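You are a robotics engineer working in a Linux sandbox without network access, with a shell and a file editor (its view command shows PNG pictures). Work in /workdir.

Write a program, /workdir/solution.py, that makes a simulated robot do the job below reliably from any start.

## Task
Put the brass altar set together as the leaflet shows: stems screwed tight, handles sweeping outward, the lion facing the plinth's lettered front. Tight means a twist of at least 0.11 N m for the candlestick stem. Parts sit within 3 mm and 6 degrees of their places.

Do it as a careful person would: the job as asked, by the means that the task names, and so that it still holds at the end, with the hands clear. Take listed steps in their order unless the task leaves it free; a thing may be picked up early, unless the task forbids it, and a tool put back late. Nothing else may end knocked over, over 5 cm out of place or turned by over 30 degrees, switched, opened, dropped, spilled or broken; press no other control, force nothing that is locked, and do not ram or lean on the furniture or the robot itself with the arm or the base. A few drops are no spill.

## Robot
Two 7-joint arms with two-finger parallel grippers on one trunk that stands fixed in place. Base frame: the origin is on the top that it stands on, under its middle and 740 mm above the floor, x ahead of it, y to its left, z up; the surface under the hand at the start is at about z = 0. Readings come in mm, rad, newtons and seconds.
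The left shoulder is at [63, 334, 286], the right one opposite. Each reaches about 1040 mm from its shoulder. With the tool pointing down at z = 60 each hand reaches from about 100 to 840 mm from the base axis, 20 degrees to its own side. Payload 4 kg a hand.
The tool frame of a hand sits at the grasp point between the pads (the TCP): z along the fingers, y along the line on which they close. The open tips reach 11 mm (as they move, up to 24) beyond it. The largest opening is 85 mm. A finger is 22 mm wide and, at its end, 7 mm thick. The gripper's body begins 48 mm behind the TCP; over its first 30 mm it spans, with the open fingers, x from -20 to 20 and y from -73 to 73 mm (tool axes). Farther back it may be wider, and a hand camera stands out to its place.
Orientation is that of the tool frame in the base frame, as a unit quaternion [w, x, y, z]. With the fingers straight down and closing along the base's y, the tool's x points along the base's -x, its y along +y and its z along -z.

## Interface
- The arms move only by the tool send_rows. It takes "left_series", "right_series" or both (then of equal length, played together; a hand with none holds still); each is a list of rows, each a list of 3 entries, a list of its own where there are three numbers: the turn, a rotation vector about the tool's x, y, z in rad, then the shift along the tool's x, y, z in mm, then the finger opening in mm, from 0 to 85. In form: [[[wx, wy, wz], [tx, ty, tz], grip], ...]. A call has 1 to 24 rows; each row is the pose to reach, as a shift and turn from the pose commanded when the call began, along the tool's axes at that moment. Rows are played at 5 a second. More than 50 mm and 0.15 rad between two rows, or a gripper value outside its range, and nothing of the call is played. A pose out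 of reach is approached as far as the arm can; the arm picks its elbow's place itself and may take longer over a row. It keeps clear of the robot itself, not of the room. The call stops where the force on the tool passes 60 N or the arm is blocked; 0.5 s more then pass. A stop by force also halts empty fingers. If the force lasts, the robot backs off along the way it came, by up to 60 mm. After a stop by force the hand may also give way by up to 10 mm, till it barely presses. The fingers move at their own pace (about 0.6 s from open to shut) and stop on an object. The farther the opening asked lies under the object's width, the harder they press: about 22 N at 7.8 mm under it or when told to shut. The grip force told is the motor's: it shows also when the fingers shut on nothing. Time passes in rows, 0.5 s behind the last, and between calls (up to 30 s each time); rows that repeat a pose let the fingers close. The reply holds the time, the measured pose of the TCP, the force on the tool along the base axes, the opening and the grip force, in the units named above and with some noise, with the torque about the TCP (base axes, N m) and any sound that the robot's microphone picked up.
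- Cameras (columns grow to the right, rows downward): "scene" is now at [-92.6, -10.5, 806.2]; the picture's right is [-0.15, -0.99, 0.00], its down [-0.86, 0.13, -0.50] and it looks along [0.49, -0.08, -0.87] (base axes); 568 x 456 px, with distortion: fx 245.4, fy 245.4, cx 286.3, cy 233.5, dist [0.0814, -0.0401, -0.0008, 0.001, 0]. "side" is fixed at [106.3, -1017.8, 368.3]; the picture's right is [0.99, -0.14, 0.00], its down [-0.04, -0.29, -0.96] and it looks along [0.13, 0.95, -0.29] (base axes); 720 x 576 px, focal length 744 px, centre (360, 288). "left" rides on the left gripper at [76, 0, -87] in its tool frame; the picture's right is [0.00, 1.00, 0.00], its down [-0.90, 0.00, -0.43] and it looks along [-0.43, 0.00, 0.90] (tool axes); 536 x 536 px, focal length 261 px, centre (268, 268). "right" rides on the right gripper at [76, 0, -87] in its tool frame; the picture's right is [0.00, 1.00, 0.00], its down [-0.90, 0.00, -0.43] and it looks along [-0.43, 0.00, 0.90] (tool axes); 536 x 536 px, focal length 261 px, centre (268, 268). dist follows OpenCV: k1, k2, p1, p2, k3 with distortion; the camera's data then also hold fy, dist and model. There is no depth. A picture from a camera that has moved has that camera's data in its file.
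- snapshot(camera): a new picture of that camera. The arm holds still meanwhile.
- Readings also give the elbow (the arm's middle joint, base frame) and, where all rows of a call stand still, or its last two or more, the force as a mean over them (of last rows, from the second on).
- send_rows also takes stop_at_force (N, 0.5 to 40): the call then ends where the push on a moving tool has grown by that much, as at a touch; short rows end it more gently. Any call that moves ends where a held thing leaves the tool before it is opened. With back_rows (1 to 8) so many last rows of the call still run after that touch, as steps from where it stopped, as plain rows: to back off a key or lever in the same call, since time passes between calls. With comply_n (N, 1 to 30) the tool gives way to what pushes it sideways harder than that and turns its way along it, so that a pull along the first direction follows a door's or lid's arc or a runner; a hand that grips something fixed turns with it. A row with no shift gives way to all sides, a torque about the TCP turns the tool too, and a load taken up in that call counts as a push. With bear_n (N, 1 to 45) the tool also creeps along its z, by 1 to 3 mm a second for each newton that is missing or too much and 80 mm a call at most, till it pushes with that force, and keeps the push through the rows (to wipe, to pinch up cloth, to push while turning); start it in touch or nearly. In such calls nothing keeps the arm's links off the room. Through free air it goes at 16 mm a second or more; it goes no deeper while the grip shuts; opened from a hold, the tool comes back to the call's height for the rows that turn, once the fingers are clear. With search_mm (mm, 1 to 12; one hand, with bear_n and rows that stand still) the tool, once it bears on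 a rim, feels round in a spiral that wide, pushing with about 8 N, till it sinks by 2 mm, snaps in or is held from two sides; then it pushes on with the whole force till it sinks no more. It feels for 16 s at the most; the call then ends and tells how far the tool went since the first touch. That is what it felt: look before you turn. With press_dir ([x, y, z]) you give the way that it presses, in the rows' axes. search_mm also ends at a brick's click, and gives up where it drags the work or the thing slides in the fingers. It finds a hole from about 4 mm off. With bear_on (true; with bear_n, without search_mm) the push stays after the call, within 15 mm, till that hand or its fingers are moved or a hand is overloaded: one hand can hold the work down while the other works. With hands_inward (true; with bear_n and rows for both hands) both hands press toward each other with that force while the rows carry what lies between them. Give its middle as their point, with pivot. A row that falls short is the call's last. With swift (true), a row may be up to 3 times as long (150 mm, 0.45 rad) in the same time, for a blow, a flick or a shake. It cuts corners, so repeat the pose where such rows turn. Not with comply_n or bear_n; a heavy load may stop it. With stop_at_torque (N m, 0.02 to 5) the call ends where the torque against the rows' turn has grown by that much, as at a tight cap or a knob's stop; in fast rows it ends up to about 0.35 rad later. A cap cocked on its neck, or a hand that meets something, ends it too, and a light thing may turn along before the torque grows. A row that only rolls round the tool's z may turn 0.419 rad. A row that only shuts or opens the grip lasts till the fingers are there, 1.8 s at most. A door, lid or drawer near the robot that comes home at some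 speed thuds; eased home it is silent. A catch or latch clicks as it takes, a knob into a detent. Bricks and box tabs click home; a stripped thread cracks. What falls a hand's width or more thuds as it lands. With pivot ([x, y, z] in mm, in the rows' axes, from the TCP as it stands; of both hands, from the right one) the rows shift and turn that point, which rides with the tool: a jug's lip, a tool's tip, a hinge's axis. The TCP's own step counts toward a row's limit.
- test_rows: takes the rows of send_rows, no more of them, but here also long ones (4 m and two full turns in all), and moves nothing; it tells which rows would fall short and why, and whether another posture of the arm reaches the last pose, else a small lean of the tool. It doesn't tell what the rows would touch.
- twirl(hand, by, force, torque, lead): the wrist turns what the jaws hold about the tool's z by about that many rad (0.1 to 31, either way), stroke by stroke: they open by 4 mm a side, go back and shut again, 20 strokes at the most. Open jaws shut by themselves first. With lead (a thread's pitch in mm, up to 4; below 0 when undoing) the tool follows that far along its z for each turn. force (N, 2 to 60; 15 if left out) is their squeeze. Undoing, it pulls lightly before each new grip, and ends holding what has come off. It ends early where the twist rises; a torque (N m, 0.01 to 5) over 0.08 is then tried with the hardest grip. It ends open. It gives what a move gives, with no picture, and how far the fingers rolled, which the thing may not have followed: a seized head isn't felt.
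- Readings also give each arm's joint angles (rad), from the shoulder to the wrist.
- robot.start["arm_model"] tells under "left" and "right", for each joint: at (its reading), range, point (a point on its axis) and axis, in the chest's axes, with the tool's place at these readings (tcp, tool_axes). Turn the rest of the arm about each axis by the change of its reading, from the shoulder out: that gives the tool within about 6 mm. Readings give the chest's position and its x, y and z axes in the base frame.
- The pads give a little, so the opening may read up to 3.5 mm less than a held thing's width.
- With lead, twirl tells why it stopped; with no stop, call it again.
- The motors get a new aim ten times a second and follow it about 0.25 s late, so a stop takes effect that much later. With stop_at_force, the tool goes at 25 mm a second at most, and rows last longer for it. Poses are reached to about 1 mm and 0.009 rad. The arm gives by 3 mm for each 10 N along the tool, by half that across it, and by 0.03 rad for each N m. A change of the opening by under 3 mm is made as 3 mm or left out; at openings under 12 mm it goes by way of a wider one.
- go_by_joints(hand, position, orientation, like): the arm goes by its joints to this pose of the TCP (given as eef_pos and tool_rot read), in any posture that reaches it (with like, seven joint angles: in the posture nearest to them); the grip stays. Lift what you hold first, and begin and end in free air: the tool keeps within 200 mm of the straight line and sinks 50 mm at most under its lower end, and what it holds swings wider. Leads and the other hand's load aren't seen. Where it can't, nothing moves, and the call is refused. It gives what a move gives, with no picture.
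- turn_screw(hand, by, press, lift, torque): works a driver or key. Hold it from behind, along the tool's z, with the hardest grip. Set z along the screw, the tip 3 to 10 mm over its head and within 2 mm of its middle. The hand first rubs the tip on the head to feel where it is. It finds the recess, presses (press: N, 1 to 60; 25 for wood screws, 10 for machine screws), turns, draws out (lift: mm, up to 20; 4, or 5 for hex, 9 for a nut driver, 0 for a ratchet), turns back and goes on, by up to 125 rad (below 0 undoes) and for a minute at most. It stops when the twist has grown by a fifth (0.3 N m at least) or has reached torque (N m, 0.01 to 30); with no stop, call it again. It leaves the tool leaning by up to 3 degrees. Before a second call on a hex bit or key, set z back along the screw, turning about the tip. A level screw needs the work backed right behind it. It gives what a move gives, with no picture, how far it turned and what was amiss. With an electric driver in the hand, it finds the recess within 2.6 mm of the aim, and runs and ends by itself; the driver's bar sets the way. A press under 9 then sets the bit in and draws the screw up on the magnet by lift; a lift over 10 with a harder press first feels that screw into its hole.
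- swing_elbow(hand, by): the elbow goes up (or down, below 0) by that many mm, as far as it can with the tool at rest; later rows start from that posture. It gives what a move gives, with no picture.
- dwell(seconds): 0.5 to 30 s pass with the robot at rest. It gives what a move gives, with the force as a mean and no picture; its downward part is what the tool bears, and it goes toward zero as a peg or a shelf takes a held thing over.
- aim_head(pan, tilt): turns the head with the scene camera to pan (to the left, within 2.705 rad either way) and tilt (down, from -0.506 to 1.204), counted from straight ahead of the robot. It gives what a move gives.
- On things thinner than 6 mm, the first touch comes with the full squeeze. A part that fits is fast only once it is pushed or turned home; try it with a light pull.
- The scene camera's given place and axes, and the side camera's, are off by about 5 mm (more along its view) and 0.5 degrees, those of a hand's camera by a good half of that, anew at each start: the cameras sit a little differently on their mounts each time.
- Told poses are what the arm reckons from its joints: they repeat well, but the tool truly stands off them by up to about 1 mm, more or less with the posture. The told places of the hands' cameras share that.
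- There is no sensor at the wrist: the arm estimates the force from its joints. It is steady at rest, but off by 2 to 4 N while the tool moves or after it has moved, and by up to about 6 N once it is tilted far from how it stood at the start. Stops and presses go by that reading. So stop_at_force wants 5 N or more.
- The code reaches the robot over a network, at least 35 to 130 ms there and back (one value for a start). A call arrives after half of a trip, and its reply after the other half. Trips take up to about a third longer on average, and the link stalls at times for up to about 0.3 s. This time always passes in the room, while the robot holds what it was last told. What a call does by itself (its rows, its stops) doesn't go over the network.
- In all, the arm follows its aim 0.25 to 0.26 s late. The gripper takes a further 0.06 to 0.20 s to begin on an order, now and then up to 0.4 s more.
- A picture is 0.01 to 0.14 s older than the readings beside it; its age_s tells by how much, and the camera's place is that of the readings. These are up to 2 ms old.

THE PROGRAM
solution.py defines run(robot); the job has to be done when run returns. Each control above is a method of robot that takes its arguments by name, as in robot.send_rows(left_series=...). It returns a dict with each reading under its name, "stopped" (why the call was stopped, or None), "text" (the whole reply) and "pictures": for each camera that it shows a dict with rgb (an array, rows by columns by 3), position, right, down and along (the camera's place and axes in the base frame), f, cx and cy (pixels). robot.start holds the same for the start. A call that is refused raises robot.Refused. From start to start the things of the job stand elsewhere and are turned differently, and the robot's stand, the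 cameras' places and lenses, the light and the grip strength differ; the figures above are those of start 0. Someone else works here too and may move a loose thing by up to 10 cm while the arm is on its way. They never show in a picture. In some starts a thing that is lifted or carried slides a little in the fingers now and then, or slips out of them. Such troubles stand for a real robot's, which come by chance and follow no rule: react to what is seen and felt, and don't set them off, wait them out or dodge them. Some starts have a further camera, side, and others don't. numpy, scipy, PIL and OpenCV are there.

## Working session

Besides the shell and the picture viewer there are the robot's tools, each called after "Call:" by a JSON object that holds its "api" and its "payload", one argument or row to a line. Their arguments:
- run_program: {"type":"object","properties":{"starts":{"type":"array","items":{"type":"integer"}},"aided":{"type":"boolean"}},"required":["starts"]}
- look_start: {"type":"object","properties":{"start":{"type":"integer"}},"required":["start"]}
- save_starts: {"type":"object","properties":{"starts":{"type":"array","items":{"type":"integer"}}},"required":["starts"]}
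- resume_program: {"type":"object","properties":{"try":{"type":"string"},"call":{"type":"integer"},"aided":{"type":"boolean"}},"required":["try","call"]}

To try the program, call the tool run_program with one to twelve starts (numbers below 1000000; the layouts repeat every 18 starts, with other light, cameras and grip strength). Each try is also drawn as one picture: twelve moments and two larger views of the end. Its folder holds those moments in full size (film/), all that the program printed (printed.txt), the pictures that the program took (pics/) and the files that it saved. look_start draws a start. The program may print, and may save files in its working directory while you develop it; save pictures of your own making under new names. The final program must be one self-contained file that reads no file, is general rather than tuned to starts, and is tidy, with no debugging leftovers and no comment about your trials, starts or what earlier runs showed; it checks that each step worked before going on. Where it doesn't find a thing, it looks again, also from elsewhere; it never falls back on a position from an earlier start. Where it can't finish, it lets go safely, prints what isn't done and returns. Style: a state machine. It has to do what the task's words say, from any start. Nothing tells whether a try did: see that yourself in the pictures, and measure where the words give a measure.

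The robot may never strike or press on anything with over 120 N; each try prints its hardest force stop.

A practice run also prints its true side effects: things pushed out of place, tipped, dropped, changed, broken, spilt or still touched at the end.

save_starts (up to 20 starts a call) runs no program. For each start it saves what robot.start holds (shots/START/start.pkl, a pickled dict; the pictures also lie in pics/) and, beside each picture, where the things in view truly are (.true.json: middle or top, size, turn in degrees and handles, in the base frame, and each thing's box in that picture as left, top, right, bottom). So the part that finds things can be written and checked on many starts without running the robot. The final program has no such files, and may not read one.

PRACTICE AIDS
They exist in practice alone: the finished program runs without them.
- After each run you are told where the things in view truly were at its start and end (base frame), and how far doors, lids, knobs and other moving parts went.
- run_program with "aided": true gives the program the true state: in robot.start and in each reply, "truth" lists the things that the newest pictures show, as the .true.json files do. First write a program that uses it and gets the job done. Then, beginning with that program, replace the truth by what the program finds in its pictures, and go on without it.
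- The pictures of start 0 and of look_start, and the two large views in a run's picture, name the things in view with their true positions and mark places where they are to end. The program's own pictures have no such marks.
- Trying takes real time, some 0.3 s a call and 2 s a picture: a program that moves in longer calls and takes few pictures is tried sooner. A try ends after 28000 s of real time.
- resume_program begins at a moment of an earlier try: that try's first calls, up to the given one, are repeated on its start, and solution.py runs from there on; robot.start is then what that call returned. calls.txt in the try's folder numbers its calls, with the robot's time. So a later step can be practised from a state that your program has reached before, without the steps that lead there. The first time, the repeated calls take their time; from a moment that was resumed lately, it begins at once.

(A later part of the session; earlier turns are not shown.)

```bash
cd /workdir && cat src/g_assembly.py; cat dev/log.py dev/guard.py dev/looks.py
```

```text
# ---------------------------------------------------------------- the state machine

SWEEPS = [((320, 520), (330, 310), (310, 100)), ((230, 580), (390, 430), (390, 190), (270, 30))]
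TWIST, THREAD_PITCH = 0.17, 1.0
MOST_STATES, MOST_SETBACKS, MOST_SURVEYS = 400, 14, 4


def upright(x, y, z, yaw):
    return pose((x, y, z), (0, 0, yaw)) @ TOOL_DOWN


class Assembly:
    """Each state is a method that does one step, checks it, and gives the next state."""

    def __init__(self, robot):
        self.robot = robot
        self.arms = [Arm(robot, name) for name in HANDS]
        self.plinth = Seat("plinth")
        self.seats = altar_seats(self.plinth)
        self.leaflets, self.loose, self.stand = None, [], None
        self.job, self.surveys, self.setbacks = None, 0, collections.Counter()

    def run(self):
        state = self.survey
        for _ in range(MOST_STATES):
            try:
                state = state()
            except (Setback, self.robot.Refused) as trouble:
                print(f"{state.__name__}: {trouble}")
                self.setbacks[self.job and self.job.key] += 1
                state = self.recover if self.setbacks.total() <= MOST_SETBACKS else None
            if state is None:
                break
        self.finish()

    # ------------------------------------------------------------ what is known

    @property
    def things(self):
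        seated = [seat.part for seat in (self.plinth, *self.seats)]
        return [thing for thing in (*seated, self.stand, *self.loose, *(self.leaflets or ())) if thing]

    @property
    def open_seats(self):
        return [seat for seat in self.seats if seat.part is None]

    def cloud(self, arm, without=None):
        """Points on all that an arm's hand has to keep off: the things, the head's pole, and both arms' columns."""
        clouds = [place(thing.T, thing.shape.cloud) for thing in self.things if thing is not without]
        for other in self.arms:
            clouds += [column(*other.shoulder[:2], 48, 0, 190),
                       column(*other.shoulder[:2], 62, 190, 345 if other is arm else 750)]
        return np.vstack([*clouds, column(-5, 0, 60, 0, 800)])

    def locate(self, thing, views):
        """Fit a thing to the pictures, beginning with what it stands on; tells how well they bear it out."""
        things = self.things
        if thing in self.loose and thing.base is None:
            return evidence(thing, views, things, COARSE, NEAR)
        root = next((other for other in things if other.base is None and thing.rides_on(other)), thing)
        share = fit(root, views, NEAR, COARSE, things)
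        return share if thing is root else fit(thing, views, IN_PLACE, FINE, things)

    # ------------------------------------------------------------ getting about

    def park(self, arm):
        if not arm.parked:
            arm.fly(upright(130, 700 * arm.side, 400, np.pi + 1.2 * arm.side))
            arm.parked = True

    def make_ready(self, arm, goal):
        """Clear the other arm away, and bring this one high up on the way to a goal, with its elbow up."""
        for other in self.arms:
            if other is not arm:
                self.park(other)
        x, y = np.clip(goal[:2, 3], (300, -150), (380, 150)) if arm.side * goal[1, 3] < 150 else (360, goal[1, 3])
        position = np.array([x, y, FLIGHT_HEIGHT])
        arm.fly(pose(position, arm.posture(position, -UP)[2]) @ spin(z=arm.angles(goal)[0][6]))

    def travel(self, arm, goal):
        hand = Gripper(arm.width, arm.load)
        for path in itertools.islice(routes(arm, arm.aim, goal, hand, self.cloud(arm)), 8):
            if arm.can_follow(path):
                return arm.move(path)
        raise Setback("no free way")

    # ------------------------------------------------------------ states: finding things

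    def survey(self):
        """Look over the whole table with both hands, from other places each time, and find the plinth."""
        self.job, self.views = None, []
        self.surveys += 1
        if self.surveys > MOST_SURVEYS:
            return None
        for arm in self.arms:
            arm.rise()
        for arm, other in (self.arms, self.arms[::-1]):
            self.park(other)
            for x, y in SWEEPS[(self.surveys - 1) % len(SWEEPS)]:
                arm.fly(upright(x, arm.side * y, FLIGHT_HEIGHT, np.pi) @ spin(y=0.2))
                self.views.append(arm.look())
        seated = [seat.part for seat in self.seats if seat.part]
        T = detect_plinth(self.views, [Thing(part.kind, inverse(self.plinth.part.T) @ part.T) for part in seated])
        if T is None:
            return self.survey
        if self.plinth.part is None:
            self.plinth.part = Thing("plinth", T)
            return self.calibrate
        self.plinth.part.T = T
        for seat in self.seats:
            if seat.part:
                seat.part.T = seat.T
        return self.identify

    def calibrate(self):
        """Find how the cameras sit on their mounts from views of the plinth, and where the leaflets stand."""
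        plinth = self.plinth.part
        for arm in self.arms:
            self.park(arm)
        self.robot.aim_head(pan=0.0, tilt=1.0)
        overview = View(self.robot.snapshot(camera="scene")["pictures"]["scene"])
        fit(Thing("plinth", plinth.T), [overview], FIXED, COARSE, mount=overview.mount)
        self.leaflets = detect_leaflets(overview)
        for arm in self.arms:
            position, cloud = np.array([min(plinth.T[0, 3], 340), plinth.T[1, 3], 170]), self.cloud(arm)
            middle = pose(position, arm.posture(position, -UP)[2])
            goals = [goal for goal in (middle @ spin(z=roll) for roll in (-2.4, -0.8, 0.8, 2.4))
                     if np.isfinite(arm.strain(goal)) and gripper(85.0).gap(goal, cloud) > 15]
            self.make_ready(arm, goals[0] if goals else middle)
            for goal in goals:
                self.travel(arm, goal)
                self.views.append(arm.look())
            fit(Thing("plinth", plinth.T), [view for view in self.views if view.mount is arm.mount],
                (1e-4, 1e-4, 0.5, 20, 20, 1e-4), COARSE + FINE, mount=arm.mount)
        fit(plinth, self.views, ON_TABLE, COARSE)
        return self.identify

    def identify(self):
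        """Find the parts that are not yet in their seats."""
        self.loose, self.stand = [], None
        wanted = [seat.kind for seat in self.open_seats]
        found = detect(self.views, [kind for kind in wanted if kind != "handle"] + ["rack", "stand"], self.things)
        self.loose = [thing for thing in found if thing.kind in wanted]
        stands = [Thing("stand", thing.T) for thing in found if thing.kind not in wanted]
        handles = detect_handles(stands[0], self.views, self.things) if stands else []
        self.stand = stands[0] if stands else None
        self.loose += handles
        if len(handles) < wanted.count("handle"):
            self.loose += detect(self.views, ["handle"] * (wanted.count("handle") - len(handles)), self.things)
        return self.choose

    # ------------------------------------------------------------ states: taking a part

    def choose(self):
        """Plan the next move: a part to its seat if the hand can get there, else to a handier pose on the table."""
        if not self.open_seats:
            return self.inspect
        kind = self.open_seats[0].kind
        seats = [seat for seat in self.open_seats if seat.kind == kind]
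        parts = [part for part in self.loose if part.kind == kind]
        if not parts:
            print(f"no {kind} found; looking again")
            return self.survey
        self.job = self.direct_job(parts, seats) or self.staging_job(parts)
        if self.job is None:
            raise Setback(f"no way to take the {kind}")
        return self.approach

    def direct_job(self, parts, seats):
        """The best job that brings a part to a seat, counting what the other part of a pair will then cost."""
        def with_sequel(job):
            start, job.part.T = job.part.T, job.seats[0].T
            rest = [seat for seat in seats if seat not in job.seats]
            costs = [self.plan(part, rest)[0] for part in parts if rest and part is not job.part]
            job.part.T = start
            return min(*costs, 10.0) if costs else 0.0, job

        return cheapest([self.plan(part, [seat]) for part in parts for seat in seats], with_sequel)[1]

    def staging_job(self, parts):
        for rest, part in itertools.product(RESTS[parts[0].kind], parts):
            job = self.plan(part, table_seats(part, rest, self.arms, self.cloud(self.arms[0], part)))[1]
            if job:
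                return job
        return None

    def plan(self, part, seats):
        return best_job(self.arms, part, seats, self.cloud, self.setbacks)

    def approach(self):
        """Close in on the part, looking at it on the way; it may have been moved meanwhile."""
        job, arm, part = self.job, self.job.arm, self.job.part
        planned, views = job.pick, []
        self.make_ready(arm, planned)
        arm.set_fingers(job.grasp.width + SPARE)
        for back in STAND_OFFS:
            if views:
                arm.move([job.pick @ shift(z=-back)], step=10, stop_at_force=8)
            else:
                self.travel(arm, job.pick @ shift(z=-back))
            views.append(arm.look())
            if part.kind == "lid" and len(views) == 1:
                settle_turn(part, views, [thing for thing in self.things if thing is not part])
            if self.locate(part, views) < 0.4:
                return self.find_again(views[-1])
            if distance(job.pick, planned) > 10 or norm(turn_of(inverse(planned) @ job.pick)) > 0.3:
                arm.move([arm.aim @ shift(z=back - STAND_OFFS[0])])
                return self.choose
        arm.move([job.pick])
        return self.grasp

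    def find_again(self, view):
        job, part = self.job, self.job.part
        self.loose.remove(part)
        job.arm.move([job.arm.aim @ shift(z=-50)])
        found = detect([view, job.arm.look()], [part.kind], self.things)
        if not found:
            raise Setback(f"the {part.kind} is not where it was")
        self.loose += found
        return self.choose

    def grasp(self):
        """Shut the fingers on the part and lift it."""
        job, arm, part = self.job, self.job.arm, self.job.part
        arm.set_fingers(0)
        self.loose.remove(part)
        if not -4.5 < arm.width - job.grasp.width < 2:
            raise Setback(f"the fingers shut at {arm.width:.1f} mm on the {part.kind}")
        held = inverse(arm.tool) @ part.T
        arm.load = Thing(part.kind, shift(y=-(held @ job.grip)[1, 3]) @ held)
        self.measure_load(arm.look(), SNUG)
        arm.move([lifted(arm.aim, 30)], step=8)
        return self.carry

    def measure_load(self, view, freedom, reaches=FINE):
        """Fit the held part to a picture, and tell how well that bears it out."""
        arm, part = self.job.arm, self.job.part
        part.T, part.base = arm.tool @ arm.load.T, None
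        share = fit(part, [view], freedom, reaches, self.things, arm.tool[:3, :3])
        arm.load.T = inverse(arm.tool) @ part.T
        return share

    # ------------------------------------------------------------ states: putting it in

    def carry(self):
        """Bring the part over the best seat for the way that it now sits in the fingers."""
        job, arm = self.job, self.job.arm
        landing = best_landing(arm, job.grasp, arm.load.T, landings(arm, arm.load.T, job.seats), self.cloud(arm))[1]
        if landing is None:
            raise Setback(f"the {job.part.kind} can't be set in as it is held")
        job.seat, job.turn = landing[0], inverse(landing[0].T) @ landing[1]
        self.travel(arm, job.over(HOVERS[0] if job.seat.under else HOVERS[-1]))
        return self.align

    def align(self):
        """Look at the part and its seat together, and bring the one just over the other."""
        job, arm, views = self.job, self.job.arm, []
        for height in HOVERS if job.seat.under else HOVERS[-1:]:
            arm.move([job.over(height)], step=12)
            views.append(arm.look())
            if self.measure_load(views[-1], SNUG) < 0.4:
                self.measure_load(views[-1], (0.01, 0.05, 0.02, 1.5, 0.3, 5), COARSE + FINE)
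            if job.seat.under:
                views[-1].screens.append(Thing(job.part.kind, job.part.T))
                self.locate(job.seat.under.part, views)
        arm.move([job.over(4)], step=10)
        return self.insert

    def insert(self):
        """Lower the part till it is home; if it stands on the rim instead, feel for the hole."""
        job, arm = self.job, self.job.arm
        job.tries += 1
        home = job.over(-job.seat.depth)
        arm.follow([lifted(home, -1.5)], step=1.5, stop_at_force=6)
        if job.seat.threaded:
            return self.screw
        if arm.tool[2, 3] - home[2, 3] > 3 and job.seat.under:
            arm.play([arm.aim] * 2, bear_n=10, search_mm=4, press_dir=(-arm.aim[2, :3]).tolist())
        if arm.tool[2, 3] - home[2, 3] < 3:
            return self.release
        arm.move([lifted(arm.aim, 15)], step=8)
        if job.tries < 3:
            return self.align
        raise Setback(f"the {job.part.kind} doesn't go in")

    def screw(self):
        """Turn the stem down till it is tight."""
        arm = self.job.arm
        for _ in range(4):
            reply = self.robot.twirl(hand=arm.name, by=25, force=20, torque=TWIST, lead=THREAD_PITCH)
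            arm.read(reply)
            arm.aim = arm.tool
            print({k: v for k, v in reply.items() if k not in ("pictures", "truth", "text") and not any(w in k for w in ("joint", "elbow", "chest", "head", "rot", "torque"))})
            if reply["stopped"] or _ == 1:
                break
        return self.release

    def release(self):
        """Let go and draw back."""
        job, arm, part = self.job, self.job.arm, self.job.part
        part.T, part.base = job.seat.T @ job.turn, job.seat.under and job.seat.under.part
        arm.set_fingers(job.grasp.width + SPARE)
        arm.load = None
        self.loose.append(part)
        return self.check

    def check(self):
        """See from two distances whether the part sits where it was put."""
        job, arm, part, views = self.job, self.job.arm, self.job.part, []
        start = arm.aim
        arm.move([start @ shift(z=-40)], step=10)
        views.append(arm.look())
        cloud = self.cloud(arm)
        aside = [lifted(start @ shift(z=-40), 40) @ spin(z=roll) for roll in (1.4, -1.4)]
        self.travel(arm, min(aside, key=lambda T: arm.strain(T) - job.grasp.open.gap(T, cloud)))
        views.append(arm.look())
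        if self.locate(part, views) < 0.3:
            raise Setback(f"the {part.kind} is not where it was put")
        if job.seat.under:
            fit(part, views, LOOSE, (5, *FINE), self.things)
            if not job.seat.holds(part):
                print(f"the {part.kind} doesn't sit right; taking it again")
                return self.choose
            self.loose.remove(part)
            job.seat.part, part.T = part, job.seat.T
        return self.choose

    # ------------------------------------------------------------ states: trouble and the end

    def recover(self):
        if self.job:
            arm = self.job.arm
            if arm.load and arm.width > 5:
                return None
            arm.set_fingers(arm.width + SPARE)
            arm.load = None
            arm.follow([arm.aim @ shift(z=-40)])
        return self.survey

    def inspect(self):
        return None

    def finish(self):
        for arm in self.arms:
            self.park(arm)
        missing = [seat.kind for seat in self.open_seats]
        print(f"not in place: {', '.join(missing)}" if missing else "the altar set is together")


def run(robot):
    Assembly(robot).run()

_CALLS,_SECS=900,1500
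import pickle as _pk, sys as _sys
np.set_printoptions(suppress=True,precision=2,linewidth=200)
_NAMES={'altar plinth':'plinth','brass urn':'urn','lion lid':'lid','drip pan':'pan','candle socket':'socket','candlestick stem':'stem','handle stand':'stand','urn handle':'handle'}
_S=dict(n=0,asm=None,truth=[],t=0)
def _caller():
    f=_sys._getframe(2)
    while f and f.f_code.co_name not in _STATES: f=f.f_back
    return f.f_code.co_name if f else '?'
_STATES='survey calibrate identify choose approach find_again grasp carry align insert screw release check recover inspect finish set_down'.split()
def _wrap(cls,name,after=None,before=None):
    f=getattr(cls,name)
    @functools.wraps(f)
    def w(*a,**k):
        b=before(*a,**k) if before else None
        r=f(*a,**k)
        if after: after(r,b,*a,**k)
        return r
    setattr(cls,name,w)
def _pose(T): return f'{T[:3,3].round(1)} lean {np.degrees(lean_of(T)):.1f} yaw {np.degrees(yaw_of(T)):.1f}'
def _d(A,B,ax=None):
    d=inverse(A)@B; R=A[:3,:3] if ax is None else ax.T@A[:3,:3]
    return f'{R@d[:3,3]} {np.degrees(R@turn_of(d)).round(1)}'
def _true(th):
    c=[t for t in _S['truth'] if _NAMES.get(t['name'])==th.kind]
    if not c: return ''
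    t=min(c,key=lambda t:norm(th.middle-t['centre']))
    return f" | true{(np.array(t['centre'])-th.middle).round(1)} yaw {t['yaw']} ({np.degrees(yaw_of(th.T)):.0f}) tilt {t['tilt']}"
def _st(name):
    def before(self,*a):
        _S['asm']=self; j=self.job
        print(f"== {name} t={_S['t']:.0f} call={self.robot._n}"+(f" {j.part.kind} {j.arm.name} lean {np.pi-lean_of(j.pick):.2f} cost {j.grasp.cost:.1f} at {j.part.middle.round()} -> {'seat' if j.seats[0].under else 'table'}" if name=='approach' else ''),flush=True)
    if hasattr(Assembly,name): _wrap(Assembly,name,before=before)
for _n in _STATES: _st(_n)
def _read(r,b,self,reply):
    _S['t']=reply['time']; _S['reply']=reply
    if reply.get('stopped') or self.short: print('   stop:',reply['stopped'],self.short,'F',self.force,'z %.1f'%self.tool[2,3])
    for k in reply:
        if 'sound' in k or 'heard' in k: print('   ',k,reply[k])
_wrap(Arm,'read',after=_read)
_V0=View.__init__
def _vinit(self,picture,*a,**k): _V0(self,picture,*a,**k); self.picture=picture
View.__init__=_vinit
class _Snap:
    def __init__(s,r): s.r=r
    def __getattr__(s,k): return getattr(s.r,k)
    def snapshot(s,**k):
        r=s.r.snapshot(**k); _S['truth']=r.get('truth',[]); return r
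_A0=Arm.__init__
def _ainit(self,robot,name): _A0(self,_Snap(robot),name)
Arm.__init__=_ainit
def _look(view,b,arm):
    a=_S['asm']; j=a.job; _S['n']+=1; view.number=_S['n']
    th=a.things
    ok,png=cv2.imencode('.png',np.ascontiguousarray(view.picture['rgb'][...,:3]))
    _pk.dump(dict(n=_S['n'],state=_caller(),arm=arm.name,pic={k:v for k,v in view.picture.items() if k!='rgb'},png=png,mount=arm.mount.copy(),tool=arm.tool,width=arm.width,truth=_S['truth'],
        things=[(t.kind,t.T,th.index(t.base) if t.base in th else None) for t in th],part=j and (j.part.kind,j.part.T,th.index(j.part) if j.part in th else None),load=arm.load and arm.load.T),open('looks.pkl','ab'))
_wrap(Arm,'look',after=_look)
def _loc(r,b,self,thing,views,*a): print(f'   #{views[-1].number} locate {thing.kind} {r:.2f} moved {_d(b,thing.T,np.eye(3))}{_true(thing)}')
_wrap(Assembly,'locate',after=_loc,before=lambda self,thing,*a:thing.T)
def _ml(r,b,self,view,*a):
    arm=self.job.arm; t=Thing(arm.load.kind,arm.tool@arm.load.T); s=fit(t,[view],(0.02,0.1,0.05,3,0.5,3),(5,*FINE),self.things,arm.tool[:3,:3])
    print(f'   #{view.number} load {r:.2f} w {arm.width} moved {_d(b,arm.load.T,np.eye(3))} wide {s:.2f} {_d(arm.load.T,inverse(arm.tool)@t.T,np.eye(3))}{_true(self.job.part)}')
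_wrap(Assembly,'measure_load',after=_ml,before=lambda self,*a:self.job.arm.load.T)
def _cal(r,b,self): print('   mounts',[(a.mount[:3,3].round(1),np.degrees(turn_of(a.mount)).round(2)) for a in self.arms],'leaflets',[l.T[:2,3] for l in self.leaflets],_true(self.plinth.part))
_wrap(Assembly,'calibrate',after=_cal)
_wrap(Assembly,'identify',after=lambda r,b,self:print('   found',[(t.kind,t.middle.round().tolist(),round(float(getattr(t,'score',0)),2)) for t in self.loose]))
def _ins(r,b,self):
    j=self.job; print('   off home',_d(j.over(-j.seat.depth),j.arm.tool,np.eye(3)),'F',j.arm.force,'->',r.__name__)
_wrap(Assembly,'insert',after=_ins)
def _play(r,b,self,poses,*a,**k):
    if 'search_mm' in k: print('   SEARCH',{k:v for k,v in _S['reply'].items() if isinstance(v,str) and k!='text'})
_wrap(Arm,'play',after=_play)
_wrap(Seat,'holds',after=lambda r,b,self,part:print('   holds',r,_d(self.T,part.T,np.eye(3)),_true(part)))

import time as _time
class _Stop(BaseException): pass
class _Guard:
    def __init__(s,r,calls,secs): s._r=r; s._n=0; s._t=_time.time(); s._calls=calls; s._secs=secs; s.start=r.start; s.Refused=r.Refused
    def __getattr__(s,k):
        f=getattr(s._r,k)
        def call(*a,**kw):
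            s._n+=1
            if s._n>s._calls or _time.time()-s._t>s._secs: raise _Stop(f'WATCHDOG after {s._n} calls')
            return f(*a,**kw)
        return call
_run=run
def run(robot):
    import signal,threading
    g=_Guard(robot,_CALLS,_SECS)
    def alarm(*a): raise _Stop('WATCHDOG alarm')
    try: signal.signal(signal.SIGALRM,alarm); signal.alarm(_SECS+60)
    except Exception as e: print('no alarm',e)
    try: _run(g)
    except _Stop as e: print(e)
    try: signal.alarm(0)
    except Exception: pass
    print('real time',round(_time.time()-g._t),'cpu',round(_time.process_time()))
from dev.world import *
def looks(run):
    f=open((glob.glob(f'/workdir/runs/{run}/looks.pkl') or glob.glob(f'/workdir/runs/{run}*/looks.pkl'))[0],'rb'); out={}
    while True:
        try: d=pickle.load(f)
        except EOFError: return out
        out[d['n']]=d
def mk(d,mount=None):
    pic=dict(d['pic'],rgb=cv2.imdecode(d['png'],1))
    v=View(pic,d['mount'].copy() if mount is None else mount,hand_screens(d['tool'],d['width']))
    th=[Thing(k,T) for k,T,b in d['things']]
    for t,(k,T,b) in zip(th,d['things']): t.base=None if b is None else th[b]
    part=None
    if d['part']:
        k,T,i=d['part']; part=th[i] if i is not None else Thing(k,T if d['load'] is None else d['tool']@d['load'])
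    return v,th,part
if __name__=='__main__':
    # usage: run n1 n2 ... [-p pad] ; shows the part of the job with neighbours, as predicted before the fit
    a=sys.argv[1:]; pad=40; box=400; raw='-r' in a
    if raw: a.remove('-r')
    if '-p' in a: i=a.index('-p'); pad=int(a[i+1]); del a[i:i+2]
    if '-b' in a: i=a.index('-b'); box=int(a[i+1]); del a[i:i+2]
    L=looks(a[0]); ims=[]
    for n in map(int,a[1:]):
        v,th,part=mk(L[n])
        if part is None: lo,hi=np.array([0,0]),v.size
        else:
            pts=v.project(place(part.T,part.shape.points))[0]; lo=np.clip(pts.min(0)-pad,0,v.size-8).astype(int); hi=np.clip(pts.max(0)+pad,lo+8,v.size).astype(int)
        s=box/max(hi-lo); im=cv2.resize(np.clip(v.colour[lo[1]:hi[1],lo[0]:hi[0],::-1]*215,0,255).astype('u1'),None,fx=s,fy=s,interpolation=cv2.INTER_CUBIC)
        al=[t for t in th if t.kind!='leaflet']+([part] if part and part not in th else [])
        for t in ([] if raw else al):
            idx=v.edges(t,[o for o in al if o is not t],gap=3)
            if len(idx)==0: continue
            P,m,_,w=v.match(t,idx,1.5)
            for u,mm,ww in zip(v.project(P)[0],m,w): cv2.circle(im,tuple(((u-lo+0.5)*s-0.5).round().astype(int)),1,(0,255,0) if abs(mm)<0.8 and ww>0.3 else (255,0,255),-1)
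        cv2.putText(im,f"{n} {L[n]['state']}",(3,14),0,0.5,(255,0,0),1); ims.append(im)
    tile(ims,'v/a.png',1640)
```

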